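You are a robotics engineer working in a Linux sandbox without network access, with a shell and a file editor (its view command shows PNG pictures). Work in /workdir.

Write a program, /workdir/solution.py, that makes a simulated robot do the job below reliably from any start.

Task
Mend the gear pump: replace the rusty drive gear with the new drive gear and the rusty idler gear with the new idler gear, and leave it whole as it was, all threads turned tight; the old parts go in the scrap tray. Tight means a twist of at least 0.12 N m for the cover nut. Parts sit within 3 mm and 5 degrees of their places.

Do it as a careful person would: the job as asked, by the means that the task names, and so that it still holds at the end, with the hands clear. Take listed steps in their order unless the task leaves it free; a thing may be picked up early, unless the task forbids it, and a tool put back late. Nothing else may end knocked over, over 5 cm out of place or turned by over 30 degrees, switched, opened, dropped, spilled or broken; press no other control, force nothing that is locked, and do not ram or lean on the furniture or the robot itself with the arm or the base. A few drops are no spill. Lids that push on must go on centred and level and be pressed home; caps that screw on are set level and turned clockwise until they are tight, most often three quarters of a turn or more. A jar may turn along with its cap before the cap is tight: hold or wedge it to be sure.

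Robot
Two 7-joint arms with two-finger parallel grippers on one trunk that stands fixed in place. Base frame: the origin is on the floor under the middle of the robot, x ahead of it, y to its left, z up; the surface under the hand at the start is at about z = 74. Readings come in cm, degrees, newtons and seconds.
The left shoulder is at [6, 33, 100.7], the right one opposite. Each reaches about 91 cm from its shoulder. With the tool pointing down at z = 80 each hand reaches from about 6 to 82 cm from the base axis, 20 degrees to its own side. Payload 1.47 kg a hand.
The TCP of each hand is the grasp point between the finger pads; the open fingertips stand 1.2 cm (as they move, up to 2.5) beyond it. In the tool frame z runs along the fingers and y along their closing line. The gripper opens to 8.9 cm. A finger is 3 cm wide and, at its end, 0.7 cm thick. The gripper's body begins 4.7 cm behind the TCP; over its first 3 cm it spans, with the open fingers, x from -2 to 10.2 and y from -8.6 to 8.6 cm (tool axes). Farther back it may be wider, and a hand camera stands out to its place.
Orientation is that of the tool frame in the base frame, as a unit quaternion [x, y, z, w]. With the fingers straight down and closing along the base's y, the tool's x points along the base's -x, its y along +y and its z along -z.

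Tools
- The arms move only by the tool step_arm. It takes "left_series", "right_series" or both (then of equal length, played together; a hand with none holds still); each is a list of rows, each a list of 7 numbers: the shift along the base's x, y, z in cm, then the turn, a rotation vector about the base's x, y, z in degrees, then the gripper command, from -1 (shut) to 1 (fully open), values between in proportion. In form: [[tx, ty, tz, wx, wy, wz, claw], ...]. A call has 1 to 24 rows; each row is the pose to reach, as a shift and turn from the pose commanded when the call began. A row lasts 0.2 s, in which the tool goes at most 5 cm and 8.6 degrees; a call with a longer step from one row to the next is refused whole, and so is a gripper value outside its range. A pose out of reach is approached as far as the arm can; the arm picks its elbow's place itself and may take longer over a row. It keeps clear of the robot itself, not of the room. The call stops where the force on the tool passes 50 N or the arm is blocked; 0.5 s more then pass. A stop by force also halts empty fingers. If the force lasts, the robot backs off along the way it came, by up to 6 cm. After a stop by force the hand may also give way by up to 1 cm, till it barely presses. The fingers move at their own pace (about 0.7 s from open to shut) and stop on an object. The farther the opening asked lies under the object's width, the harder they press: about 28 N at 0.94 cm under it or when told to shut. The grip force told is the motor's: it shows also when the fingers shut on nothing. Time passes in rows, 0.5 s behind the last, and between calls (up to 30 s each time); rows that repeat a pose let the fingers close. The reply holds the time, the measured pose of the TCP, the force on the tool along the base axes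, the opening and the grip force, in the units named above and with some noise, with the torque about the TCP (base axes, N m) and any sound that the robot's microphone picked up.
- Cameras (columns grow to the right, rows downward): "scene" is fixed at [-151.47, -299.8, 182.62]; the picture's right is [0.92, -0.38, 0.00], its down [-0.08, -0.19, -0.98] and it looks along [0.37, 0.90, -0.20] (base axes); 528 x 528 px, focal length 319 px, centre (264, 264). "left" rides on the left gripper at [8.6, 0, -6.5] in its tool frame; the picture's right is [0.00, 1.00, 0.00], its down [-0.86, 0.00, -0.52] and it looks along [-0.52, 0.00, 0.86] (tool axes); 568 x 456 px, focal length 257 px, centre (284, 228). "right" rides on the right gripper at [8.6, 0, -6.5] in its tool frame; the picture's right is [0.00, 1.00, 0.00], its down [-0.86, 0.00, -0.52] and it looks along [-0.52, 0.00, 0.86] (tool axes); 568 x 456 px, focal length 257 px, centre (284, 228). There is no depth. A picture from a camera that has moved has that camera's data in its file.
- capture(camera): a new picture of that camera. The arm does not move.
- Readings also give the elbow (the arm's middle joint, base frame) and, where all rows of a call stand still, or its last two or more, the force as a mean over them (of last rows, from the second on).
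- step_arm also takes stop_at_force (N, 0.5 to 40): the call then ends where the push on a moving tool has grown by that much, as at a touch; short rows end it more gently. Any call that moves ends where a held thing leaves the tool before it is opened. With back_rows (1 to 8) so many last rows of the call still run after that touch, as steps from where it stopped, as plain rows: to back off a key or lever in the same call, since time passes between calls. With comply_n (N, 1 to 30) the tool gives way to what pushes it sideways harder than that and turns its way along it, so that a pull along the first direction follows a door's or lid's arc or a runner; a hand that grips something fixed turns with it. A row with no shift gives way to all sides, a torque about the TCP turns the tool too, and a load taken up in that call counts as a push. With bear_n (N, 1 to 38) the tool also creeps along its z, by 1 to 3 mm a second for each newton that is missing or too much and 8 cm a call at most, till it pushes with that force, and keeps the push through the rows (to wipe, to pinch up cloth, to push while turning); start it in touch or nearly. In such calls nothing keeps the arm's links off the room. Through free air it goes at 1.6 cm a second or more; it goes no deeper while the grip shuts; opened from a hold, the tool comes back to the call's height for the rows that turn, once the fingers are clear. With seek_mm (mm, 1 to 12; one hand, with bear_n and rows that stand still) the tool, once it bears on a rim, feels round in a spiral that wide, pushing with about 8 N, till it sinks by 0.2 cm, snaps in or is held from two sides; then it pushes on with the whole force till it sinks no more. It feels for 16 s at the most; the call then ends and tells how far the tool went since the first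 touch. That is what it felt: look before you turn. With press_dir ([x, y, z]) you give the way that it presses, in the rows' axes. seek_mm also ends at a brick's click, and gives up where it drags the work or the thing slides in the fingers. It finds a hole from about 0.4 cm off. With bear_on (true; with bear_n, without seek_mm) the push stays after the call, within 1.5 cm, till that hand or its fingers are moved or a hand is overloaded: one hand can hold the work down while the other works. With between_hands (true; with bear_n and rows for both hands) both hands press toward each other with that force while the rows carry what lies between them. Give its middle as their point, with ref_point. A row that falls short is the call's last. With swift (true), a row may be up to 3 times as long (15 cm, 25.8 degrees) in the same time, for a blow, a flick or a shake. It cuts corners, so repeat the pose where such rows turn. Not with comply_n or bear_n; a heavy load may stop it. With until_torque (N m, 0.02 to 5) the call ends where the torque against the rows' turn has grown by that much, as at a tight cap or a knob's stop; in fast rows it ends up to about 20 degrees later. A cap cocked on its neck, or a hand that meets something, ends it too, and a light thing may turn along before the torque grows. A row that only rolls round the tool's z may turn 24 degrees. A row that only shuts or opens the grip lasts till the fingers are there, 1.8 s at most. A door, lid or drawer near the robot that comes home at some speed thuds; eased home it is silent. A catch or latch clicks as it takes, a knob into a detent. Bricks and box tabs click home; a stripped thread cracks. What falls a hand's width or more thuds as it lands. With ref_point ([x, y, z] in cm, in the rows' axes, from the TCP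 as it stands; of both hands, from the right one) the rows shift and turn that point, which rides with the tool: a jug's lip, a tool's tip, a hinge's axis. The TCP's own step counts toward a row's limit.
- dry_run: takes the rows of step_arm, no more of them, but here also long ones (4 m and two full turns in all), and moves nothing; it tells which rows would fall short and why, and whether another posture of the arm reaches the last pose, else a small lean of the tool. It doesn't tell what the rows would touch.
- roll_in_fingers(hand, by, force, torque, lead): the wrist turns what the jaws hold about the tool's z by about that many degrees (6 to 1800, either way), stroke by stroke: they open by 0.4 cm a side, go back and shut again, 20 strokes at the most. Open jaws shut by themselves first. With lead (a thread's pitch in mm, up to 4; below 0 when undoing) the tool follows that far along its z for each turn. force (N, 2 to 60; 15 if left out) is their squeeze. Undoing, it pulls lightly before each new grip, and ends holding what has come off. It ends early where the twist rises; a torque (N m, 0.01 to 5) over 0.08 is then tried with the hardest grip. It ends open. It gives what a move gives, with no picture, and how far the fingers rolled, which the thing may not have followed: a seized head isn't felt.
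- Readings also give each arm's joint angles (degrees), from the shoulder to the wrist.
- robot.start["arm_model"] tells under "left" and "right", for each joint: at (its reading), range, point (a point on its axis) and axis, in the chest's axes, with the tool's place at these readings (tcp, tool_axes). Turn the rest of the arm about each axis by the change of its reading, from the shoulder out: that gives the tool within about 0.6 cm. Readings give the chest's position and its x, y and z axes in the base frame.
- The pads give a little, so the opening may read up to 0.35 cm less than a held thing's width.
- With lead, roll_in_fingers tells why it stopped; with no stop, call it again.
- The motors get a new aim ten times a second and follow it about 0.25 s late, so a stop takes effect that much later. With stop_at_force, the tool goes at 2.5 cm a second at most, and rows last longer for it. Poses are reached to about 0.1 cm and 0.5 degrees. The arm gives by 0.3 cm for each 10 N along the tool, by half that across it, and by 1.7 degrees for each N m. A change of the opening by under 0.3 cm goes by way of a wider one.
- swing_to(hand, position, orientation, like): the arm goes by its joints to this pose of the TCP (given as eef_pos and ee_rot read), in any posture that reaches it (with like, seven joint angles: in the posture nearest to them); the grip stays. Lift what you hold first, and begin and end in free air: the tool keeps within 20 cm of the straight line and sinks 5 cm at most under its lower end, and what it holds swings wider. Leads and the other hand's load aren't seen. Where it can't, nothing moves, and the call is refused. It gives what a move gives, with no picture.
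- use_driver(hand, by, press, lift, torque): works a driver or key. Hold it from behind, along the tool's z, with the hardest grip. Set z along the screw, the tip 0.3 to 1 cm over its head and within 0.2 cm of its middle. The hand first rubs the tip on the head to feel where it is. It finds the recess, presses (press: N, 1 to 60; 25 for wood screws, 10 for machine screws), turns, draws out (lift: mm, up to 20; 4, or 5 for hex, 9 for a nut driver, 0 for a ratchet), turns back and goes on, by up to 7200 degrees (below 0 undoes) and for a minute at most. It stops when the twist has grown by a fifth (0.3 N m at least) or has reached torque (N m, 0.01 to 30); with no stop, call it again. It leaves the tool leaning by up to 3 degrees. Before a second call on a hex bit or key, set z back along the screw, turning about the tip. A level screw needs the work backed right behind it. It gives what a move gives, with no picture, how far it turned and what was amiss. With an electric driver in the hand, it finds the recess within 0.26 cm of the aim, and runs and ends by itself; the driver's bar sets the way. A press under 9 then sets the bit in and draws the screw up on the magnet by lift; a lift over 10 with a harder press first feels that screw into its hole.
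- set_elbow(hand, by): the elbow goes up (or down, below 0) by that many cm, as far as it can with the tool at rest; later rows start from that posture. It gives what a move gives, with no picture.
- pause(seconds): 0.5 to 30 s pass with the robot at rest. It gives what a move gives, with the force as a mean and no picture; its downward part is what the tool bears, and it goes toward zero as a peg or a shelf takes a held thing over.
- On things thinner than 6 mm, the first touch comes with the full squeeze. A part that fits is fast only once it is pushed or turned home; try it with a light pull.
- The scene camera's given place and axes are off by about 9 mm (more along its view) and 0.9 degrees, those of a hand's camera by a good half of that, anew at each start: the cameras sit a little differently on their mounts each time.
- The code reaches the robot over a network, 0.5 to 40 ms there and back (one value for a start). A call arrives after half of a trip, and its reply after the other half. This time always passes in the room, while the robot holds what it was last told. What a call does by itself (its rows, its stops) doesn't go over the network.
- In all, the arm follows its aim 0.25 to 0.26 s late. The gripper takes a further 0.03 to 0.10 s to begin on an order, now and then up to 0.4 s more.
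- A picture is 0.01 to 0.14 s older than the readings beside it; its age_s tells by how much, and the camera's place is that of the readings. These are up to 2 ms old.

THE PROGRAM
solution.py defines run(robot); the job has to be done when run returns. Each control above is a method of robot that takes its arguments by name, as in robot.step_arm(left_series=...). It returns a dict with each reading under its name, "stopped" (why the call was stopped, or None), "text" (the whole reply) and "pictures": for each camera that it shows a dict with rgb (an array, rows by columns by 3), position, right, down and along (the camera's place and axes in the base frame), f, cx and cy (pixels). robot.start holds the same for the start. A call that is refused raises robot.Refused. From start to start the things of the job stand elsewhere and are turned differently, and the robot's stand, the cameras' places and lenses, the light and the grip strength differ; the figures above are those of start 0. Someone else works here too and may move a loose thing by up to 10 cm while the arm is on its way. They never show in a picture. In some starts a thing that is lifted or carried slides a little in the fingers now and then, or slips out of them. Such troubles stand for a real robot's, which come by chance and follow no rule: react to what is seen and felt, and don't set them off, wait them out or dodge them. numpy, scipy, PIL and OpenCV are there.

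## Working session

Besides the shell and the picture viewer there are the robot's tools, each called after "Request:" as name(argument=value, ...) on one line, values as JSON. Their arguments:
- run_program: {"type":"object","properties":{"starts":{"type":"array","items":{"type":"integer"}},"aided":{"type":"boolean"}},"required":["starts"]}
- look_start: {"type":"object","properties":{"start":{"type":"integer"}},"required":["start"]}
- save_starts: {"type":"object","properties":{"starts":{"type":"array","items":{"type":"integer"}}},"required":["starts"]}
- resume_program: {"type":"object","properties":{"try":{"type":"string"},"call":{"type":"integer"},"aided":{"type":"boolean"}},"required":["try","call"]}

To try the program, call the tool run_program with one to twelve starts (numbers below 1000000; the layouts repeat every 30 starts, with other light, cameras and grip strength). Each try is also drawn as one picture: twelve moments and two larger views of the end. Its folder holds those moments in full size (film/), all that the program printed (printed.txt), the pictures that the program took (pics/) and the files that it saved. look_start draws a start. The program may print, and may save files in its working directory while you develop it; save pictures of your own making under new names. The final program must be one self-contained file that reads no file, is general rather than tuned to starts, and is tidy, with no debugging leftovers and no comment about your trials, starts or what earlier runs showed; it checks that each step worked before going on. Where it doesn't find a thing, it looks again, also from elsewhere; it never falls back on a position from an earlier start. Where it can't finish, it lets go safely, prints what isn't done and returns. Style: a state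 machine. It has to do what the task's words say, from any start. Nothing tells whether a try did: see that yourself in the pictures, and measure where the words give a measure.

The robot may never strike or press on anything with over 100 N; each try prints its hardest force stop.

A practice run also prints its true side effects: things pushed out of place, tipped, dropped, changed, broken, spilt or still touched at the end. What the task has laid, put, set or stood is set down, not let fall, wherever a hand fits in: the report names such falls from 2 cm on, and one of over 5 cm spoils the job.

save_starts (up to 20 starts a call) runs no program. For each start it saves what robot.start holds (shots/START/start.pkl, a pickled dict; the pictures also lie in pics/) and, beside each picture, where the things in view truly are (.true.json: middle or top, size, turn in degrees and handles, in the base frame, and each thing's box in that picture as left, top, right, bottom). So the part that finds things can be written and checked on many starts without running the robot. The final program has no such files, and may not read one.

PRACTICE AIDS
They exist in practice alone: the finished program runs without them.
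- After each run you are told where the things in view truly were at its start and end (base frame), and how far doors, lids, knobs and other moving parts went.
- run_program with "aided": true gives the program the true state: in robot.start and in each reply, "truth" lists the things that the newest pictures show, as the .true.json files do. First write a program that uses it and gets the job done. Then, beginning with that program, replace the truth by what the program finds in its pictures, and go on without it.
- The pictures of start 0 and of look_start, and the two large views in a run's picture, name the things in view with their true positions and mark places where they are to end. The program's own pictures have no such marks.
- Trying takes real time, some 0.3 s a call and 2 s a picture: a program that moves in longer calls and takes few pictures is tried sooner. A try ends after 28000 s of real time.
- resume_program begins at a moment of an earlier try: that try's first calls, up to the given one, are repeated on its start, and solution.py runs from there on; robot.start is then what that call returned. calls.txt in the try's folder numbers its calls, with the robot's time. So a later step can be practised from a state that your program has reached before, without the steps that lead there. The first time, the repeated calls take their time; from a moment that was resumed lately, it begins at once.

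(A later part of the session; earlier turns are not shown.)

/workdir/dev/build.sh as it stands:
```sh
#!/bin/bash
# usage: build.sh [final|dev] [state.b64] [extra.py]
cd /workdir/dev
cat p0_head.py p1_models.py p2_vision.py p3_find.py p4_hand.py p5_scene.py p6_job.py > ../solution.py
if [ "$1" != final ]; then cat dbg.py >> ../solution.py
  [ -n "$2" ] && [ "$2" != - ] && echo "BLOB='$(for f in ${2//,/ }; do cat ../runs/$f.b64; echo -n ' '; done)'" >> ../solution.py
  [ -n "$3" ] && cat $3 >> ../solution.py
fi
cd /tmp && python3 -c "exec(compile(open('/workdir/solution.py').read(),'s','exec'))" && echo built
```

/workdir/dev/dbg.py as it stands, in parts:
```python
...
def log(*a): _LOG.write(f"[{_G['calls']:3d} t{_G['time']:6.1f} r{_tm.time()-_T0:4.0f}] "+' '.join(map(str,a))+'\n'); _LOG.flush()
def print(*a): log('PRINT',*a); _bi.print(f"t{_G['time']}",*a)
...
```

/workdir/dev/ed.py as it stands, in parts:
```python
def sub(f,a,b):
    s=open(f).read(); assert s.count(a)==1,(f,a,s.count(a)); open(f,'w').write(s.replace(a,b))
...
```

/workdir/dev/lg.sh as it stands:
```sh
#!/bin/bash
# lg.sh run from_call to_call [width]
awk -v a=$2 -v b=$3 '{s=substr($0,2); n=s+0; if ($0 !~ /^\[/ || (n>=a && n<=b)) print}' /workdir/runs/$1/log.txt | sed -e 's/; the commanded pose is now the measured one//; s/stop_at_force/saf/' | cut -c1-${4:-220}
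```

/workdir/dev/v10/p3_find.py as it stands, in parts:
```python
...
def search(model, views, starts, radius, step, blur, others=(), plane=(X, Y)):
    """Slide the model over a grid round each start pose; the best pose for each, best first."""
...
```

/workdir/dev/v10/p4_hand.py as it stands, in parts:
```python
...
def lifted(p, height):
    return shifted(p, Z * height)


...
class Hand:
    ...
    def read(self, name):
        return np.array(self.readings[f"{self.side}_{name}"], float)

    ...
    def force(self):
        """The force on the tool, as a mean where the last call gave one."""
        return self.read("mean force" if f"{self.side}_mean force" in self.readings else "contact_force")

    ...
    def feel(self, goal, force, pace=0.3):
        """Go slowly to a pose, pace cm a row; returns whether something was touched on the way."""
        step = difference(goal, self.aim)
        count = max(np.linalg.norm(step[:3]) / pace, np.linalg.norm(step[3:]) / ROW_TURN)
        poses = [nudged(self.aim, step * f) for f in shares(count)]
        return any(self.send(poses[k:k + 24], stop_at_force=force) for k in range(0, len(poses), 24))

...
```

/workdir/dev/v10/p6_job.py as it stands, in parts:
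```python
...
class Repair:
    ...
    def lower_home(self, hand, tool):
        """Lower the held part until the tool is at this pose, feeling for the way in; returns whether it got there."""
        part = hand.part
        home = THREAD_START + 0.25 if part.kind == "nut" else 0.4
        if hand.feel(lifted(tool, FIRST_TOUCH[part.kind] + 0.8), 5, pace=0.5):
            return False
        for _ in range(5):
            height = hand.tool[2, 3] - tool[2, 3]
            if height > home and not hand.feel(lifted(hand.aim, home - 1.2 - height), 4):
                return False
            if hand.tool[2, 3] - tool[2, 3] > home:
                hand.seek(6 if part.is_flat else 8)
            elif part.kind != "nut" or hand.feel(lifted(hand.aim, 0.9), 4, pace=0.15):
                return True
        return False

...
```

```bash
cd /workdir/dev; ./lg.sh 039_start139 0 2000 250 | grep -v dry | grep -B22 -A75 "is not where it was" | cut -c1-210
```

```text
[308 t 550.5 r 762]   GRIP left width 1.7 mounts True lean in part 0 twist,lean -47.0 0.0 gaps 0.39
[310 t 551.5 r 764]   LOOK 45 left aim-tool [-0.05 -0.14 -0.2  -0.02  0.03  0.  ]
[310 t 551.5 r 764]   REFIT cover nut  score 0.60 change [ 0.03 -0.04 -0.  ] [ 0.   0.  -0.6] mid [55.95 21.41 74.85] y179.7 t0.3 TRUE  0.1s
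[311 t 552.9 r 768]    step_ l n1  [55.99 21.44 81.64] F [0.6, -0.1, -0.6] T [-0.04, -0.02, -0.01] op 3.25 0.1 j [-8, 22, 22, 118, -11, 43, -40] 
[312 t 555.4 r 771]    step_ l n10 {'saf': 6} [55.84 21.39 76.89] F [0.6, 0.4, 0.4] T [-0.01, 0.01, -0.02] op 3.25 0.1 j [-6, 27, 20, 118, -14, 37, -37] 
[313 t 556.5 r 772]    step_ l n2  [55.86 21.42 76.89] F [0.23, 0.09, -0.08] T [0.02, -0.03, 0.02] op 1.64 27.9 j [-6, 27, 20, 118, -14, 37, -37] 
[314 t 557.4 r 774]    step_ l n2 {'saf': 15} [56.02 21.49 77.93] F [0.1, -0.3, -0.1] T [0.01, 0.03, 0.03] op 1.64 27.9 j [-7, 26, 20, 118, -14, 38, -38] 
[314 t 557.4 r 774] STATE mount cover nut rss 369
[316 t 559.5 r 777]    step_ l n7  [55.95  9.34 90.4 ] F [0.3, 0.0, -0.9] T [0.02, 0.06, -0.03] op 1.64 27.3 j [2, 21, 26, 103, -11, 58, -28] 
[318 t 560.5 r 779]   LOOK 46 left aim-tool [0.13 0.   0.05 0.27 0.24 0.1 ]
[318 t 560.5 r 779]   REFIT cover nut held score 0.52 change [-0.   -0.02 -0.01] [-0. -0. -0.] mid [55.89  9.28 88.28] y179.8 t0.3 TRUE  0.0s
[318 t 560.5 r 779]   PLACE [56.01  9.28 83.  ] tilt 0 twist,lean -35.0 0.0 cam 0.0
[319 t 562.1 r 782]    step_ l n5 {'saf': 5} [55.98  9.31 87.97] F [-0.3, 0.6, -0.2] T [-0.01, -0.05, 0.03] op 1.64 27.7 j [2, 23, 26, 105, -12, 55, -27] 
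[320 t 563.9 r 784]    step_ l n8 {'saf': 4} [55.98  9.31 86.75] F [0.0, -0.7, -0.3] T [0.02, 0.04, -0.04] op 1.64 27.3 j [3, 24, 26, 105, -12, 53, -26] stopped in row 6 (left hand): FORCE; lies on the row's li
[321 t 565.1 r 786]    step_ l n6 {'saf': 4} [56.17  9.25 87.16] F [-0.5, 0.0, 4.2] T [0.01, 0.02, -0.02] op 1.64 27.8 j [3, 24, 26, 105, -12, 54, -27] stopped in row 4 (left hand): FORCE; lies on the row's lin
[322 t 566.7 r 788]    step_ l n2  [56.21  9.24 87.21] F [-0.22, -0.02, -0.06] T [-0.03, -0.01, -0.01] op 3.26 0.1 j [3, 23, 26, 105, -12, 54, -27]  heard=thud
[322 t 566.7 r 788] STATE tighten cover nut rss 369
[323 t 567.4 r 789]    step_ l n1  [55.92  9.38 89.67] F [-0.3, 0.3, -0.8] T [0.0, 0.02, 0.02] op 3.26 0.1 j [2, 21, 26, 104, -11, 57, -28] 
[325 t 569.8 r 791]    step_ l n9  [56.11  9.19 91.73] F [1.2, 0.3, 0.1] T [-0.02, 0.04, 0.0] op 8.83 0.0 j [26, 19, 0, 101, 0, 60, 145] 
[325 t 569.8 r 791]   GRIP left width 1.7 mounts True lean in part 0 twist,lean 145.0 0.0 gaps 0.75
[327 t 570.8 r 793]   LOOK 47 left aim-tool [-0.1   0.07  0.47 -0.21 -0.14  0.1 ]
[327 t 570.8 r 793]   REFIT cover nut seated score 0.22 change [ 0.    0.   -0.42] [ 0.  -0.  24.1] mid [56.02  9.28 84.28] y-156.1 t0.0 TRUE  0.3s
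[327 t 570.8 r 793] PRINT In tighten: the cover nut is not where it was
[327 t 570.8 r 793] STATE recover cover nut rss 369
[327 t 570.8 r 793] STATE hunt cover nut rss 369
[329 t 572.5 r 795]    step_ l n4  [56.12  9.46 93.55] F [0.6, 0.2, -0.8] T [0.01, -0.04, 0.0] op 8.83 0.0 j [18, 18, 8, 100, -3, 62, 77] 
[331 t 573.5 r 797]   LOOK 48 left aim-tool [-0.14 -0.16  0.54 -0.1   0.21 -0.08]
[333 t 575.5 r 799]    step_ l n7  [56.05  9.33 93.65] F [0.1, -0.2, -0.4] T [0.01, 0.0, -0.01] op 8.83 0.1 j [6, 18, 23, 100, -8, 63, -40] 
[335 t 576.5 r 801]   LOOK 49 left aim-tool [-0.05 -0.04  0.43 -0.06  0.32 -0.01]
[337 t 578.5 r 803]    step_ l n7  [53.09 10.81 93.12] F [-0.5, 0.8, -0.2] T [-0.03, 0.01, 0.03] op 8.83 0.1 j [-8, 3, 33, 125, -3, 38, -133] 
[339 t 579.5 r 805]   LOOK 50 left aim-tool [-0.11 -0.04  0.53 -0.14  0.01 -0.03]
[339 t 579.5 r 806]   FIND_NUT [59.17 10.54 74.95] [  4.1 125.4 125.4] 0.32 TRUE  0.7s
[339 t 579.5 r 807]   FIND_NUT [58.13 10.71 75.95] [  6.1 124.4 124.4] 0.22 TRUE  0.6s
[339 t 579.5 r 808]   FIND_NUT [55.67  5.52 83.85] [73.5 62.3 62.3] 0.32 TRUE  1.1s
[339 t 579.5 r 809]   REFIT cover nut seated score 0.18 change [-0.    0.    0.13] [-0.  -0.   6.6] mid [56.01  9.29 83.88] y6.5 t0.0 TRUE  0.9s
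[339 t 579.5 r 810]   REFIT cover nut seated score 0.18 change [ 0.    0.01 -0.52] [-0.   0.   7.5] mid [56.02  9.29 83.93] y7.3 t0.0 TRUE  0.9s
[339 t 579.5 r 811]   REFIT cover nut seated score 0.14 change [-0.    0.   -0.06] [-0.  -0.  23.6] mid [56.01  9.28 85.09] y23.4 t0.0 TRUE  0.9s
[339 t 579.5 r 811]   EXAMINE [56.01  9.28 74.1 ] 4.0 False [('cover nut', 'lost')]
[339 t 579.5 r 811]   STRANGERS [[58.0, -49.0], [58.5, -42.0], [77.0, 17.0], [71.0, 15.5]] 0.1s
[341 t 587.1 r 817]    step_ l n7  [68.13 16.08 88.75] F [0.3, 0.1, 0.1] T [0.0, 0.0, -0.01] op 8.83 0.1 j [-1, 29, 19, 97, -13, 41, -66] 
[343 t 588.1 r 819]   LOOK 51 left aim-tool [ 0.02  0.18  0.49  0.08 -0.1   0.1 ]
[345 t 590.3 r 821]    step_ l n8  [70.96 15.53 89.32] F [0.1, -0.6, 0.5] T [0.03, 0.03, 0.0] op 8.83 0.1 j [14, 46, 2, 63, -2, 72, 16] 
[347 t 591.3 r 823]   LOOK 52 left aim-tool [ 0.05 -0.06  0.33  0.    0.23 -0.08]
[349 t 593.7 r 826]    step_ l n8  [65.27 17.17 87.6 ] F [0.3, 0.8, 1.1] T [0.04, 0.0, -0.03] op 8.83 0.2 j [22, 20, -7, 121, 9, 10, 68] 
[351 t 594.7 r 827]   LOOK 53 left aim-tool [ 0.15 -0.15  0.41 -0.11 -0.07 -0.07]
[351 t 594.7 r 829]   FIND_NUT [69.69 14.03 74.95] [65.7 74.6 74.6] 0.13 TRUE  0.9s
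[351 t 594.7 r 829]   EXAMINE [71.  15.5 74.1] 2.5 False [('cover nut', 'lost')]
[353 t 597.4 r 831]    step_ l n4  [73.96 17.45 88.65] F [-0.3, -0.5, -0.4] T [-0.01, -0.04, 0.0] op 8.83 0.1 j [20, 39, -9, 81, 7, 46, 71] 
[355 t 598.5 r 833]   LOOK 54 left aim-tool [ 0.13  0.22  0.51 -0.18  0.17  0.18]
[357 t 600.8 r 836]    step_ l n9  [74.07 17.78 88.83] F [0.0, -0.2, 0.2] T [0.02, 0.04, -0.02] op 8.83 0.0 j [3, 39, 13, 80, -12, 47, -39] 
[359 t 601.9 r 838]   LOOK 55 left aim-tool [ 0.04 -0.13  0.4  -0.25 -0.04  0.04]
[361 t 604.2 r 840]    step_ l n8  [71.48 18.3  87.54] F [0.1, -0.6, 1.0] T [-0.02, 0.01, -0.01] op 8.83 0.0 j [-7, 30, 21, 106, -28, 17, -85] 
[363 t 605.2 r 842]   LOOK 56 left aim-tool [-0.12 -0.06  0.52 -0.07  0.02  0.06]
[363 t 605.2 r 843]   FIND_NUT [77.68 17.12 74.94] [79.1 51.1 51.1] 0.55 TRUE  0.8s
[363 t 605.2 r 843]   COLOUR_FITS cover nut True 0.0s
[363 t 605.2 r 843]   EXAMINE [77.  17.  74.1] 2.5 True [('cover nut', 'loose')]
[363 t 605.2 r 843] STATE pick_up cover nut rss 369
[363 t 605.2 r 843] STATE drag cover nut rss 369
[365 t 608.6 r 846]    step_ l n6  [77.51 16.83 84.72] F [-0.5, 1.0, -0.1] T [-0.01, 0.02, 0.02] op 8.83 0.1 j [4, 47, 14, 75, -22, 40, -61] 
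[366 t 610.1 r 847]    step_ l n2  [77.52 16.86 84.71] F [0.42, -0.09, -0.03] T [0.01, 0.01, 0.01] op 0.0 22.6 j [4, 47, 14, 75, -22, 40, -61] 
[367 t 612.9 r 850]    step_ l n11 {'saf': 5} [77.47 16.72 79.1 ] F [-0.8, 0.6, 0.2] T [0.03, 0.02, 0.0] op 0.0 23.0 j [5, 52, 12, 76, -24, 34, -59] 
[368 t 614.7 r 852]    step_ l n10 {'saf': 3} [77.5  16.83 78.14] F [-0.5, 0.0, 1.1] T [-0.01, -0.01, 0.0] op 0.0 23.2 j [5, 53, 12, 76, -24, 34, -59] stopped in row 6 (left hand): FORCE; lies on the row's line
[369 t 618.8 r 857]    step_ l n18 {'bear_n': 7, 'press_dir': [0, 0, -1], 'saf': 19} [73.39 16.84 76.43] F [3.7, 0.1, 5.9] T [0.07, -0.13, -0.04] op 0.0 22.3 j [6, 47, 9, 90, -27, 25, -54] 
[370 t 619.9 r 859]    step_ l n2  [72.92 16.75 82.53] F [0.1, 0.0, 0.5] T [0.0, -0.01, 0.01] op 0.0 23.4 j [4, 40, 12, 91, -24, 32, -57] 
[370 t 619.9 r 859] PRINT In drag: the cover nut was out of the fingers' reach, and has been dragged
[370 t 619.9 r 859] STATE recover cover nut rss 369
[371 t 621.2 r 860]    step_ l n2  [72.91 16.74 82.52] F [-0.06, 0.18, -0.11] T [-0.01, -0.03, 0.0] op 3.21 0.0 j [4, 40, 12, 91, -24, 32, -57] 
[372 t 622.3 r 861]    step_ l n2  [72.79 16.8  89.45] F [-0.3, -0.1, 0.6] T [0.01, 0.03, 0.0] op 3.21 0.0 j [3, 34, 15, 89, -21, 39, -60] 
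[372 t 622.3 r 861] STATE hunt cover nut rss 369
[374 t 623.5 r 862]    step_ l n1  [70.16 17.89 90.73] F [-0.6, 0.4, 0.4] T [0.05, 0.03, 0.01] op 8.88 0.1 j [-3, 31, 20, 92, -14, 45, -67] 
[376 t 624.5 r 864]   LOOK 57 left aim-tool [ 0.11  0.02 -0.09  0.12  0.01  0.33]
[378 t 626.7 r 866]    step_ l n8  [70.27 18.02 90.89] F [-0.1, 0.4, -0.8] T [-0.02, 0.01, 0.01] op 8.88 0.1 j [20, 30, -8, 92, 6, 44, 72] 
[380 t 627.7 r 868]   LOOK 58 left aim-tool [ 0.02 -0.07 -0.23 -0.06 -0.12  0.17]
[382 t 629.8 r 870]    step_ l n6  [73.69 17.33 91.27] F [-0.1, 0.2, 0.6] T [0.04, 0.0, 0.02] op 8.88 0.2 j [12, 54, 3, 46, -2, 80, 16] 
[384 t 630.8 r 872]   LOOK 59 left aim-tool [-0.13 -0.16 -0.19  0.11  0.35 -0.05]
[384 t 630.8 r 874]   FIND_NUT [77.65 16.91 74.09] [ 0.   0.  31.9] 0.62 TRUE  1.2s
[384 t 630.8 r 874]   COLOUR_FITS cover nut True 0.0s
[384 t 630.8 r 874]   EXAMINE [73.55 17.15 74.1 ] 4.0 True [('cover nut', 'loose')]
[384 t 630.8 r 874] STATE pick_up cover nut rss 369
[386 t 634.9 r 877]    step_ l n8  [76.64 17.78 82.64] F [0.6, 0.9, -0.4] T [0.01, 0.0, -0.02] op 8.88 0.1 j [-1, 44, 15, 91, 1, 18, -22] 
[386 t 634.9 r 877]   GRIP left width 1.7 mounts True lean in part 30 twist,lean -16.0 30.0 gaps 0.17
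[388 t 635.9 r 878]   LOOK 60 left aim-tool [-0.08 -0.28 -0.04 -0.16  0.03  0.26]
[388 t 635.9 r 878]   REFIT cover nut  score 0.51 change [ 0.04 -0.03 -0.  ] [ 0.  -0.  -1.3] mid [77.69 16.89 74.84] y30.6 t0.0 TRUE  0.1s
[389 t 637.2 r 880]    step_ l n1  [76.56 17.63 81.6 ] F [0.2, -0.1, 0.1] T [-0.04, -0.03, -0.04] op 3.16 0.1 j [-2, 45, 16, 91, 1, 17, -24] 
[390 t 639.7 r 882]    step_ l n10 {'saf': 6} [76.64 17.63 77.38] F [0.5, 0.5, 0.1] T [-0.01, -0.01, -0.02] op 3.16 0.0 j [-1, 50, 15, 90, 0, 14, -24] 
[391 t 640.9 r 883]    step_ l n2  [76.65 17.63 77.39] F [-0.05, 0.03, 0.17] T [0.05, 0.01, 0.03] op 1.69 28.7 j [-1, 50, 15, 90, 0, 14, -24] 
[392 t 641.8 r 884]    step_ l n2 {'saf': 15} [76.68 17.63 78.24] F [-0.8, 0.2, -0.2] T [0.01, 0.0, -0.01] op 1.69 27.8 j [-1, 49, 15, 90, 0, 14, -24] 
[392 t 641.8 r 884] STATE mount cover nut rss 369
[394 t 644.0 r 887]    step_ l n8  [55.51 10.69 90.92] F [0.3, 1.1, -0.2] T [-0.02, 0.01, -0.02] op 1.69 27.7 j [-25, 9, 47, 128, 30, 25, -66] 
[396 t 645.0 r 888]   LOOK 61 left aim-tool [-0.13 -0.26  0.01  0.21  0.05 -0.1 ]
[396 t 645.0 r 889]   REFIT cover nut held score 0.54 change [-0.04 -0.01 -0.04] [-0.   0.2 -0. ] mid [56.09  9.54 88.37] y-0.1 t0.3 TRUE  0.0s
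[396 t 645.0 r 889]   PLACE [56.01  9.28 83.  ] tilt 0 twist,lean -36.0 30.0 cam 0.5
[397 t 646.6 r 890]    step_ l n5 {'saf': 5} [55.3  10.55 88.67] F [0.2, -0.7, 0.1] T [0.04, 0.01, 0.0] op 1.69 28.1 j [-24, 12, 46, 130, 30, 21, -66] 
[398 t 648.3 r 892]    step_ l n8 {'saf': 4} [55.52 10.47 87.6 ] F [-0.1, 0.4, 0.5] T [0.0, -0.02, 0.02] op 1.69 27.9 j [-23, 14, 46, 130, 29, 19, -66] stopped in row 6 (left hand): FORCE; lies on the row's lin
[399 t 656.8 r 901]    step_ l n2 {'bear_n': 8, 'seek_mm': 4, 'press_dir': [0, 0, -1]} [55.39 10.39 87.21] F [-0.67, 0.21, 7.54] T [0.01, -0.01, 0.02] op 1.69 27.6 j [-23, 15, 46, 130, 29, 19, -67] stopped in r
[399 t 656.8 r 901]    TEXT time: 656.8 | left_eef_pos: [55.39, 10.39, 87.21] | left_ee_rot: [0.834, -0.488, 0.221, 0.132] | left_contact_force: [-1.1, 0.2, 1.8] | left_mean force: [-0.67, 0.21, 7.54] | left_wr
[400 t 658.0 r 903]    step_ l n6 {'saf': 4} [55.39 10.39 87.21] F [0.8, -1.9, -0.2] T [0.01, -0.04, 0.03] op 1.69 27.2 j [-23, 15, 46, 130, 29, 19, -67] stopped in row 3 (left hand): FORCE; lies on the row's l
[401 t 659.1 r 903]    step_ l n2  [55.43 10.46 87.2 ] F [-0.19, -0.6, 0.06] T [-0.02, 0.01, -0.01] op 3.2 0.0 j [-23, 15, 46, 130, 29, 19, -67] 
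```

```bash
cd /workdir/dev; for s in 132 134 136; do echo == $s; ./lg.sh 039_start$s 0 2000 250 | grep -v dry | grep -B7 -A16 "slipped" | grep -v LOOK | cut -c1-230; done
```

```text
== 132
[154 t 300.5 r 426]   GRIP left width 5.6 mounts True lean in part 0 twist,lean -59.0 0.0 gaps 0.55
[155 t 301.7 r 428]    step_ l n1  [55.96  3.45 87.47] F [-0.1, 0.1, 0.3] T [0.0, -0.01, -0.03] op 7.07 0.1 j [33, 26, -2, 97, 2, 56, -60] 
[156 t 304.2 r 430]    step_ l n10 {'saf': 6} [55.94  3.48 82.94] F [0.0, -1.1, -0.1] T [0.0, -0.02, 0.01] op 7.07 0.0 j [32, 30, -2, 100, 2, 50, -60] 
[157 t 305.5 r 432]    step_ l n2  [55.93  3.48 82.97] F [0.14, -0.07, 0.15] T [-0.15, -0.08, -0.09] op 5.59 22.3 j [32, 30, -2, 100, 2, 50, -60] 
[158 t 308.0 r 437]    step_ l n10 {'saf': 15} [55.92  3.47 87.96] F [-0.1, 0.2, -3.7] T [0.0, 0.01, 0.03] op 5.59 21.7 j [32, 26, -2, 97, 1, 57, -60] 
[158 t 308.0 r 437] STATE set_aside wear plate rss 342
[160 t 311.6 r 444]    step_ l n11  [57.51 44.15 90.22] F [1.0, 0.6, -0.4] T [-0.02, 0.05, 0.03] op 0.48 3.7 j [10, 16, -24, 110, 8, 56, -48] stopped in row 11 (left hand): the held thing left the tool heard=thud
[161 t 312.6 r 445] PRINT In set_aside: the wear plate slipped out of the fingers
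[161 t 312.6 r 445] STATE recover wear plate rss 342
[162 t 313.7 r 446]    step_ l n2  [57.46 44.14 90.22] F [0.12, 0.05, -0.03] T [-0.01, 0.01, -0.01] op 3.2 0.2 j [10, 15, -24, 110, 8, 56, -48] 
[162 t 313.7 r 446] STATE hunt wear plate rss 342
[164 t 315.1 r 447]    step_ l n2  [57.19 35.81 91.  ] F [0.5, 0.3, -0.3] T [-0.01, -0.02, -0.02] op 8.9 0.1 j [15, 12, -20, 113, 5, 56, -48] 
[168 t 318.1 r 451]    step_ l n7  [57.21 35.88 91.08] F [0.8, 0.6, -0.3] T [-0.04, -0.02, -0.04] op 8.9 0.0 j [24, 13, -30, 112, 8, 57, 69] 
[172 t 321.8 r 455]    step_ l n11  [53.88 35.68 90.72] F [0.9, -0.4, 0.4] T [0.02, 0.03, -0.02] op 8.9 0.1 j [13, -3, -16, 136, -2, 32, -104] 
[174 t 322.8 r 458]   FIND_FLAT [60.64 47.25 74.06] [-0.   0.  52.4] 0.62 TRUE  1.8s
[174 t 322.8 r 459]   COLOUR_FITS wear plate True 0.0s
[174 t 322.8 r 459]   EXAMINE [57.19 35.89 74.12] 4.0 True [('wear plate', 'bench')]
[174 t 322.8 r 459] STATE pick_up rusty drive gear rss 342
[176 t 327.5 r 463]    step_ l n8  [56.05  5.27 89.08] F [0.6, 1.0, -0.1] T [-0.03, 0.05, 0.01] op 8.9 0.1 j [34, 24, -5, 99, 2, 58, -62] 
[176 t 327.5 r 463]   GRIP left width 1.4 mounts True lean in part 0 twist,lean -61.0 0.0 gaps 0.53
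[177 t 328.2 r 464]    step_ l n1  [56.01  5.23 88.09] F [0.2, 0.4, 0.2] T [-0.02, 0.01, 0.01] op 2.85 0.0 j [34, 24, -5, 100, 2, 56, -63] 
== 134
[246 t 442.6 r 600]   REFIT wear plate  score 0.58 change [-0.   -0.01 -0.  ] [-0.  -0.   0.2] mid [60.52 41.1  74.54] y30.1 t0.1 TRUE  0.1s
[247 t 444.0 r 601]    step_ l n1  [60.57 41.01 81.17] F [-0.7, -0.5, 0.5] T [0.0, -0.02, 0.0] op 7.07 0.0 j [6, 28, -15, 108, 10, 46, -74] 
[248 t 446.5 r 603]    step_ l n10 {'saf': 6} [60.57 41.09 76.42] F [0.8, -0.1, -1.2] T [-0.01, 0.01, -0.01] op 7.07 0.1 j [4, 33, -14, 109, 11, 40, -76] 
[249 t 447.9 r 605]    step_ l n2  [60.54 41.08 76.41] F [0.0, -0.09, 0.32] T [0.05, -0.1, -0.01] op 5.6 27.9 j [4, 33, -14, 109, 11, 40, -76] 
[250 t 448.8 r 606]    step_ l n2 {'saf': 15} [60.52 41.09 77.4 ] F [0.8, -0.4, -3.5] T [-0.01, -0.01, 0.02] op 5.6 27.8 j [4, 32, -14, 109, 11, 41, -75] 
[250 t 448.8 r 606] STATE mount wear plate rss 374
[252 t 451.0 r 609]    step_ l n11  [55.   22.96 89.79] F [-1.5, -3.6, 0.4] T [0.36, -0.07, 0.04] op 0.0 22.5 j [17, 10, -6, 117, 1, 53, -65] stopped in row 9 (left hand): the held thing left the tool heard=thud
[253 t 452.1 r 610] PRINT In mount: the wear plate slipped out of the fingers
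[253 t 452.1 r 610] STATE recover wear plate rss 374
[254 t 453.4 r 611]    step_ l n2  [55.2  23.54 89.81] F [-0.26, -0.21, -0.13] T [0.01, -0.02, 0.05] op 3.19 0.1 j [17, 10, -6, 116, 1, 53, -65] 
[255 t 454.1 r 611]    step_ l n1  [55.23 23.66 90.15] F [-0.2, -0.3, -0.7] T [0.02, -0.01, 0.0] op 3.19 0.1 j [17, 10, -6, 116, 1, 54, -65] 
[255 t 454.1 r 611] STATE hunt wear plate rss 374
[257 t 455.5 r 613]    step_ l n4  [58.02 32.82 91.23] F [0.2, -0.6, 0.4] T [0.06, 0.01, 0.03] op 8.89 0.0 j [12, 13, -12, 111, 3, 57, -47] 
[261 t 458.5 r 616]    step_ l n7  [58.15 33.   91.18] F [0.6, -0.8, -0.1] T [-0.02, -0.01, 0.03] op 8.89 0.0 j [22, 14, -23, 110, 6, 57, 70] 
[265 t 461.3 r 619]    step_ l n6  [54.75 33.05 90.76] F [0.1, -0.3, 0.7] T [0.02, -0.04, 0.01] op 8.89 0.0 j [28, -2, -28, 134, -1, 33, 136] 
[267 t 462.3 r 623]   FIND_FLAT [59.72 40.58 74.11] [ 0.   0.  36.3] 0.68 TRUE  1.8s
[267 t 462.3 r 623]   COLOUR_FITS wear plate True 0.0s
[267 t 462.3 r 623]   EXAMINE [58.11 32.98 74.14] 4.0 True [('wear plate', 'bench')]
[267 t 462.3 r 623] STATE pick_up wear plate rss 374
[269 t 465.9 r 626]    step_ l n6  [59.71 40.64 81.98] F [-0.5, -0.4, 0.5] T [-0.01, 0.02, 0.01] op 8.89 0.1 j [19, 28, -30, 110, 18, 47, 106] 
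[269 t 465.9 r 626]   GRIP left width 5.6 mounts True lean in part 0 twist,lean 118.0 0.0 gaps 0.47
== 136
[149 t 296.3 r 415] STATE pick_up wear plate rss 342
[151 t 299.1 r 417]    step_ l n11  [45.96  3.69 88.36] F [-0.4, 0.9, -1.1] T [-0.01, 0.01, 0.01] op 8.89 0.1 j [59, 11, -24, 118, 6, 51, -58] 
[151 t 299.1 r 417]   GRIP left width 5.6 mounts True lean in part 0 twist,lean -54.0 0.0 gaps 0.55
[152 t 300.3 r 419]    step_ l n1  [45.91  3.69 87.45] F [1.0, 0.5, -0.2] T [-0.01, 0.0, -0.01] op 7.1 0.1 j [59, 12, -24, 119, 6, 50, -58] 
[153 t 302.9 r 421]    step_ l n10 {'saf': 6} [46.08  3.53 82.93] F [-0.3, -0.4, 0.4] T [0.02, -0.01, 0.0] op 7.1 0.0 j [57, 17, -22, 121, 9, 44, -60] 
[154 t 304.5 r 424]    step_ l n2  [46.04  3.54 82.93] F [-0.18, 0.14, 0.45] T [-0.17, 0.13, -0.07] op 5.59 19.9 j [57, 17, -22, 121, 9, 43, -60] 
[155 t 307.3 r 429]    step_ l n10 {'saf': 15} [46.1   3.73 87.96] F [0.5, 0.9, -0.5] T [0.0, -0.03, -0.01] op 0.02 17.5 j [58, 12, -22, 119, 6, 50, -58] stopped in row 10 (left hand): the held thing left the tool
[156 t 308.3 r 430] PRINT In pick_up: the wear plate slipped out of the fingers
[156 t 308.3 r 430] STATE recover wear plate rss 342
[157 t 309.6 r 431]    step_ l n2  [46.08  3.7  87.93] F [0.15, 0.21, 0.16] T [-0.01, -0.01, 0.03] op 3.23 0.2 j [58, 12, -22, 119, 6, 50, -58] 
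[158 t 310.3 r 432]    step_ l n1  [46.08  3.53 90.03] F [1.3, -0.3, 0.2] T [0.02, 0.01, 0.05] op 3.23 0.2 j [58, 10, -22, 117, 5, 53, -57] 
[158 t 310.3 r 432] STATE hunt wear plate rss 342
[160 t 311.8 r 433]    step_ l n2  [45.93  3.41 93.98] F [-0.6, -0.3, -0.4] T [0.0, 0.01, 0.01] op 8.87 0.1 j [58, 7, -22, 114, 3, 60, -47] 
[164 t 314.8 r 437]    step_ l n7  [46.03  3.5  94.05] F [0.1, 0.0, 0.1] T [0.0, 0.02, -0.04] op 8.87 0.0 j [61, 7, -26, 113, 4, 60, 72] 
[168 t 318.9 r 442]    step_ l n12  [43.3   5.57 93.6 ] F [0.1, -0.3, -0.8] T [0.06, 0.0, 0.01] op 8.87 0.1 j [64, -10, -27, 136, -7, 37, -130] 
[170 t 319.9 r 449]   FIND_COCKED [55.81 11.13 79.25] [ 1.6 20.3  1.3] 0.22 TRUE  3.4s
[170 t 319.9 r 449]   FIND_FLAT [55.81 11.13 79.25] [ 1.6 20.3  1.3] 0.22 TRUE  5.1s
[170 t 319.9 r 451]   REFIT wear plate seated score 0.61 change [-0.02  0.02 -0.03] [ 0.   0.1 -0. ] mid [45.99  3.57 80.95] y-0.0 t0.1 TRUE  1.3s
[170 t 319.9 r 458]   FIND_COCKED [45.98  3.58 80.56] [-0.3  0.7 -0.2] 0.63 TRUE  7.3s
[170 t 319.9 r 458]   COLOUR_FITS wear plate True 0.1s
[170 t 319.9 r 458]   EXAMINE [46.01  3.56 74.07] 4.0 True [('wear plate', 'pump')]
```

```bash
cd /workdir/runs; cat > /tmp/fk/nz.py <<'E'
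import glob,re
out=[]
for f in sorted(glob.glob('/workdir/runs/0[23]*_*/log.txt')):
    L=[l for l in open(f).read().split('\n') if 'TEXT' not in l and ' dry ' not in l]
    for i,l in enumerate(L):
        if 'STATE tighten' in l and i>5 and 'step_' in L[i-1] and " n6 {'stop_at_force': 4}" in L[i-2]:
            g=lambda s:([float(x) for x in re.search(r'\[([-0-9. ]+)\] F',s).group(1).split()],[float(x) for x in re.search(r'F \[(.*?)\]',s).group(1).split(',')])
            a,b=g(L[i-3]),g(L[i-2]); pl=[x for x in L[:i] if 'PLACE' in x][-1]
            out.append((round(b[0][2]-a[0][2],2),b[1][2],f.split('/')[-2],L[i][:14],re.search(r'stopped in row (\d)',L[i-2]).group(1),'thud' in L[i-1],'seek' in L[i-3]))
out.sort(reverse=True); print(len(out))
for o in out[:14]: print(o)
print(sorted(o[1] for o in out))
E
python3 /tmp/fk/nz.py; sed -n 318,325p 039_start139/calls.txt | cut -c1-300
```

```text
74
(0.41, 4.2, '039_start139', '[322 t 566.7 r', '4', True, False)
(0.37, 4.0, '038_start124', '[373 t 671.9 r', '3', False, False)
(0.07, 0.3, '028_start108', '[377 t 675.0 r', '4', False, True)
(0.05, 0.2, '023_start26', '[580 t 935.0 r', '3', False, False)
(0.05, -0.3, '026_start100', '[377 t 706.9 r', '3', False, False)
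(0.04, 0.2, '026_start100', '[328 t 610.8 r', '3', False, True)
(0.04, 0.1, '039_start137', '[290 t 503.7 r', '3', False, False)
(0.02, 0.3, '032_start121', '[564 t 850.6 r', '3', False, False)
(0.02, 0.1, '023_start18', '[525 t1031.7 r', '3', False, False)
(0.02, -0.1, '039_start135', '[378 t 671.2 r', '3', False, True)
(0.02, -0.4, '038_start131', '[351 t 638.5 r', '3', False, False)
(0.02, -0.6, '028_start115', '[350 t 603.2 r', '3', False, False)
(0.01, 0.0, '023_start26', '[625 t1030.1 r', '4', False, False)
(0.01, -0.2, '032_start116', '[556 t 959.4 r', '3', False, True)
[-1.7, -1.6, -1.4, -1.4, -1.3, -1.3, -1.2, -1.0, -1.0, -0.9, -0.9, -0.8, -0.8, -0.8, -0.7, -0.7, -0.7, -0.7, -0.7, -0.7, -0.6, -0.6, -0.6, -0.4, -0.4, -0.4, -0.4, -0.4, -0.4, -0.4, -0.3, -0.3, -0.3, -0.3, -0.3, -0.2, -0.2, -0.2, -0.2, -0.2, -0.2, -0.2, -0.2, -0.1, -0.1, 0.0, 0.0, 0.0, 0.0, 0.0, 0.0, 0.0, 0.0, 0.1, 0.1, 0.1, 0.2, 0.2, 0.2, 0.2, 0.2, 0.3, 0.3, 0.3, 0.3, 0.3, 0.3, 0.3, 0.4, 0.5, 0.6, 1.4, 4.0, 4.2]
318 560.5 s capture
319 562.1 s step_arm
320 563.9 s step_arm
321 565.1 s step_arm
322 566.7 s step_arm
323 567.4 s step_arm
324 567.5 s dry_run
325 569.8 s step_arm
```

```bash
cd /workdir/dev; ./lg.sh 038_start124 366 388 260 | grep -v dry | cut -c1-260; grep -n "row's line" -B2 -A6 p4_hand.py | head -30
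```

```text
[367 t 662.0 r 840]   LOOK 51 left aim-tool [-0.07  0.03 -0.07 -0.09  0.03 -0.23]
[367 t 662.0 r 840]   REFIT cover nut held score 0.67 change [ 0.   -0.01  0.01] [ 0.   0.7 -0. ] mid [51.09  7.65 88.38] y150.4 t0.9 TRUE  0.0s
[367 t 662.0 r 840]   PLACE [51.01  7.72 82.97] tilt 0 twist,lean 59.0 1.0 cam -0.0
[368 t 663.7 r 842]    step_ l n5 {'saf': 5} [51.19  7.75 88.36] F [0.7, -0.7, 0.0] T [0.02, 0.02, -0.01] op 1.73 28.0 j [20, 15, 9, 113, -2, 53, 61] 
[369 t 665.4 r 844]    step_ l n8 {'saf': 4} [51.32  7.71 87.38] F [-0.3, 0.1, 0.0] T [0.01, 0.0, 0.02] op 1.73 28.1 j [20, 16, 9, 113, -2, 52, 61] stopped in row 6 (left hand): FORCE; lies on the row's line, as far along as the tool got
[370 t 667.2 r 846]    step_ l n6 {'saf': 4} [51.19  7.79 88.24] F [-0.8, -0.3, -0.8] T [0.0, 0.0, -0.01] op 1.73 28.5 j [20, 15, 9, 113, -2, 53, 61] 
[371 t 668.9 r 848]    step_ l n7 {'saf': 4} [51.11  7.77 87.  ] F [-3.8, 0.0, 2.0] T [0.06, 0.06, -0.02] op 1.69 28.2 j [20, 16, 9, 114, -2, 52, 61] stopped in row 6 (left hand): FORCE; lies on the row's line, as far along as the tool got
[372 t 670.1 r 850]    step_ l n6 {'saf': 4} [51.22  7.71 87.37] F [-2.4, 0.6, 4.0] T [0.0, 0.09, -0.04] op 1.69 27.7 j [21, 16, 9, 113, -2, 52, 61] stopped in row 3 (left hand): FORCE; lies on the row's line, as far along as the tool got
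[373 t 671.9 r 852]    step_ l n2  [51.18  7.7  87.32] F [0.05, 0.15, 0.24] T [-0.01, 0.01, -0.03] op 3.24 0.0 j [21, 16, 9, 113, -2, 52, 61] 
[373 t 671.9 r 852] STATE tighten cover nut rss 376
[374 t 672.7 r 852]    step_ l n1  [51.31  7.71 89.57] F [0.2, 0.5, -0.2] T [-0.04, -0.01, 0.01] op 3.24 0.0 j [20, 14, 9, 112, -2, 55, 61] 
[376 t 674.1 r 853]    step_ l n4  [51.05  7.64 91.86] F [0.5, 0.1, -1.1] T [-0.01, -0.02, 0.04] op 8.91 0.0 j [27, 12, 3, 111, -1, 58, 120] 
[376 t 674.1 r 854]   GRIP left width 1.7 mounts True lean in part 0 twist,lean 120.0 0.0 gaps 0.75
[378 t 675.1 r 855]   LOOK 52 left aim-tool [-0.06  0.12  0.33  0.24  0.08 -0.09]
[378 t 675.1 r 855]   REFIT cover nut seated score 0.68 change [ 0.   -0.01 -0.04] [ 0.  -0.   7.6] mid [51.01  7.71 84.63] y158.0 t0.0 TRUE  0.3s
[379 t 676.5 r 856]    step_ l n2  [51.01  7.62 91.  ] F [-0.1, 0.4, 0.4] T [-0.02, -0.03, 0.0] op 3.15 0.0 j [27, 12, 2, 112, 0, 56, 128] 
[380 t 679.0 r 858]    step_ l n10 {'saf': 6} [50.99  7.7  86.34] F [0.2, -0.3, -0.4] T [-0.01, 0.0, 0.02] op 3.15 0.1 j [27, 16, 2, 115, -1, 49, 128] 
[381 t 680.3 r 859]    step_ l n3  [51.01  7.69 86.38] F [-0.07, -0.21, 0.19] T [0.03, 0.0, -0.01] op 1.71 27.5 j [27, 16, 2, 115, -1, 49, 128] 
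[382 t 683.5 r 863]    step_ l n13 {'until_torque': 0.15} [51.04  7.72 86.26] F [2.7, -0.9, 0.3] T [0.02, -0.21, -0.02] op 1.71 27.9 j [-6, 20, 38, 115, -16, 50, -139] 
[383 t 688.0 r 866]    step_ l n16  [50.99  7.72 86.25] F [0.1, 0.1, 0.2] T [-0.01, 0.0, -0.03] op 1.71 27.8 j [32, 16, -2, 115, 1, 49, 150] 
[384 t 692.1 r 871]    step_ l n14 {'until_torque': 0.15} [50.98  7.71 86.13] F [0.9, -0.1, 0.6] T [0.0, 0.03, -0.03] op 1.7 27.9 j [-7, 20, 40, 115, -17, 51, -138] 
[385 t 696.6 r 874]    step_ l n16  [51.02  7.68 86.19] F [-1.9, -1.9, 1.0] T [-0.03, 0.06, 0.0] op 1.7 27.7 j [31, 16, -2, 115, 1, 50, 150] 
[386 t 700.0 r 879]    step_ l n14 {'until_torque': 0.15} [51.04  7.71 86.05] F [3.0, -1.5, -0.4] T [0.02, -0.01, -0.02] op 1.7 28.6 j [-6, 20, 38, 115, -16, 50, -139] 
[387 t 704.7 r 882]    step_ l n16  [50.97  7.78 86.13] F [-1.0, 2.1, 0.0] T [0.07, 0.02, 0.05] op 1.71 28.2 j [33, 16, -3, 115, 1, 49, 149] 
[388 t 708.1 r 886]    step_ l n14 {'until_torque': 0.15} [50.94  7.71 85.98] F [-2.8, 0.7, 3.0] T [-0.03, 0.02, 0.01] op 1.71 27.8 j [-7, 20, 39, 115, -16, 51, -139] 
194-        if not astray:
195-            self.aim = poses[-1]
196:        elif "row's line" in (reply["stopped"] or ""):
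197-            self.aim = nearest_on_way(way, self.tool)
198-        else:
199-            self.aim = self.tool
200-        self.settled = len(poses) > 2 and all(np.allclose(p, poses[-1]) for p in poses[-3:]) and not astray
201-        self.parked = False
202-        self.check_load(way)
```

```bash
cd /workdir/runs; for d in $(ls -d 0[12]*_* 03*_*); do [ -f $d/log.txt ] || continue; grep -q INJECT $d/log.txt && continue; n=$(grep -c "STATE pick_up" $d/log.txt); s=$(grep "slipped" $d/log.txt | sed -E 's/.*In ([a-z_]+): the (.*) slipped.*/\1:\2/' | tr '\n' ';'); sl=$(grep -B1 "SLID" $d/log.txt | grep REFIT | sed -E 's/.*REFIT (.*) held.*change (\[[^]]*\]) (\[[^]]*\]).*/\1 \2\3/' | tr '\n' ';'); g=$(grep -m1 -A1 "stop_at_force': 15" $d/log.txt | head -1| sed -E 's/.* op [0-9.]+ ([0-9.]+).*/\1/'); [ -n "$s$sl" ] && echo "$d picks $n grip $g SLIP $s SLID $sl"; done | cut -c1-330; for d in 027_*; do echo $d $(grep -h slipped $d/printed.txt); done
```

```text
016_start18 picks 16 grip 27.9 SLIP set_aside:cover nut; SLID 
016_start2 picks 7 grip 19.8 SLIP  SLID rusty drive gear [-0.14 -0.04  0.01][ 0.  -3.5 -0.1];new idler gear [ 0.22 -0.   -1.1 ][ 0.6 14.6 -0.5];
016_start22 picks 11 grip 27.5 SLIP  SLID cover nut [-0.13 -0.01  0.21][-0.   4.1 -0. ];wear plate [-0.14 -0.02  0.1 ][ 0.  -6.1 -0.1];new idler gear [-0.65 -0.    0.52][  1.3 -16.1   1.2];
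016_start7 picks 13 grip 23.6 SLIP mount:wear plate; SLID cover nut [-0.04 -0.02  0.29][-0.1  1.8  0. ];
017_start0 picks 11 grip 28.2 SLIP mount:cover nut; SLID cover nut [-0.16 -0.02  0.66][-0.1  1.3 -0. ];
017_start10 picks 14 grip 27.5 SLIP  SLID new drive gear [ 0.06 -0.02 -0.13][2.5 3.2 1.8];
017_start11 picks 14 grip 27.0 SLIP set_aside:wear plate;mount:pump cover; SLID 
017_start19 picks 12 grip 27.9 SLIP  SLID new idler gear [-0.31 -0.    0.41][0.8 5.4 0.5];
017_start2 picks 13 grip 19.5 SLIP  SLID rusty idler gear [-0.21 -0.02  0.2 ][-0.  -1.   0.1];new idler gear [-0.46 -0.01  0.61][-0.5  7.4 -2.5];
017_start23 picks 12 grip 27.7 SLIP  SLID new idler gear [ 0.06 -0.01  0.24][1.  8.3 0.9];
017_start28 picks 14 grip 22.4 SLIP pick_up:new idler gear;mount:new idler gear; SLID new idler gear [ 0.02 -0.02  0.56][-0.  -4.6 -0.3];
017_start3 picks 10 grip 26.5 SLIP  SLID cover nut [-0.67 -0.02  0.75][-0.2  7.2  0. ];
017_start6 picks 10 grip 28.0 SLIP  SLID wear plate [-0.19 -0.02  0.45][0.1 0.1 0.1];
026_start101 picks 12 grip 28.1 SLIP set_aside:cover nut;set_aside:wear plate; SLID 
026_start102 picks 10 grip 28.1 SLIP  SLID cover nut [-0.   -0.01  0.35][ 0.1 13.5 -0. ];
026_start103 picks 13 grip 20.5 SLIP set_aside:wear plate; SLID 
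026_start104 picks 11 grip 27.9 SLIP set_aside:pump cover; SLID 
028_start108 picks 11 grip 27.9 SLIP  SLID new idler gear [-0.28 -0.02  0.3 ][ 0.3  7.7 -0.2];
031_start108 picks 5 grip 28.2 SLIP set_aside:cover nut; SLID 
034_start123 picks 1 grip  SLIP  SLID cover nut [ 0.   -0.03 -0.75][-0.1 -0.4 -0. ];
038_start124 picks 11 grip 27.9 SLIP mount:wear plate; SLID pump cover [-0.21 -0.01  0.56][-0.3  0.2  0.1];cover nut [-0.04 -0.03  0.36][-0.1  2.   0. ];cover nut [-0.11 -0.03  0.37][-0.  1. -0.];
038_start128 picks 10 grip 27.8 SLIP  SLID pump cover [-0.08 -0.01  0.43][ 0.   1.  -0.1];
038_start129 picks 10 grip 27.8 SLIP  SLID cover nut [-0.04 -0.02  0.48][-0.  -0.4  0. ];
038_start131 picks 10 grip 28.1 SLIP  SLID wear plate [-0.09 -0.04  0.56][ 0.1  0.4 -0.1];
039_start132 picks 10 grip 21.4 SLIP set_aside:wear plate; SLID pump cover [-0.13 -0.03  0.76][ 0.1 -0.1 -0.1];
039_start134 picks 11 grip 27.8 SLIP mount:wear plate; SLID rusty drive gear [-0.14 -0.02 -0.06][-0.1 -3.5 -0.3];
039_start136 picks 11 grip 21.2 SLIP pick_up:wear plate; SLID 
039_start138 picks 11 grip 27.6 SLIP  SLID pump cover [-0.09 -0.04  0.39][-0.   0.8 -0. ];new idler gear [-0.09 -0.04  0.11][-11.1   1.4 -11.4];pump cover [-0.07 -0.03  1.13][ 0.   0.6 -0.2];
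039_start139 picks 13 grip 27.7 SLIP  SLID cover nut [-0.01 -0.04  0.3 ][-0.1  4.  -0. ];
027_start108 In set_aside: the cover nut slipped out of the fingers In set_aside: the cover nut slipped out of the fingers In set_aside: the cover nut slipped out of the fingers In mount: the cover nut slipped out of the fingers
027_start109 In mount: the wear plate slipped out of the fingers In mount: the pump cover slipped out of the fingers
027_start110
027_start111
027_start112
027_start113 In pick_up: the wear plate slipped out of the fingers
027_start114
027_start115 In set_aside: the pump cover slipped out of the fingers
```

```bash
cd /workdir/dev; cat > /tmp/fk/e.py <<'E'
exec(open('ed.py').read())
f='p6_job.py'
sub(f,'''        """Lower the held part until the tool is at this pose, feeling for the way in; returns whether it got there."""
''','''        """Lower the held part until the tool is at this pose, feeling for the way in; returns whether it got there.

        A nut has to stand a light pull as well, without pushing back as one that is jammed does.
        """
''')
sub(f,"hand.feel(lifted(hand.aim, 0.9), 4, pace=0.15):","hand.feel(lifted(hand.aim, 0.9), 4, pace=0.15) and hand.force[2] < 2.5:")
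sub(f,"without pushing back as one that is jammed does.","and sit at ease afterwards.")
E
python3 /tmp/fk/e.py; ./build.sh dev; awk 'length>120' p*.py; cp p?_*.py v10/
```

```text
built
```

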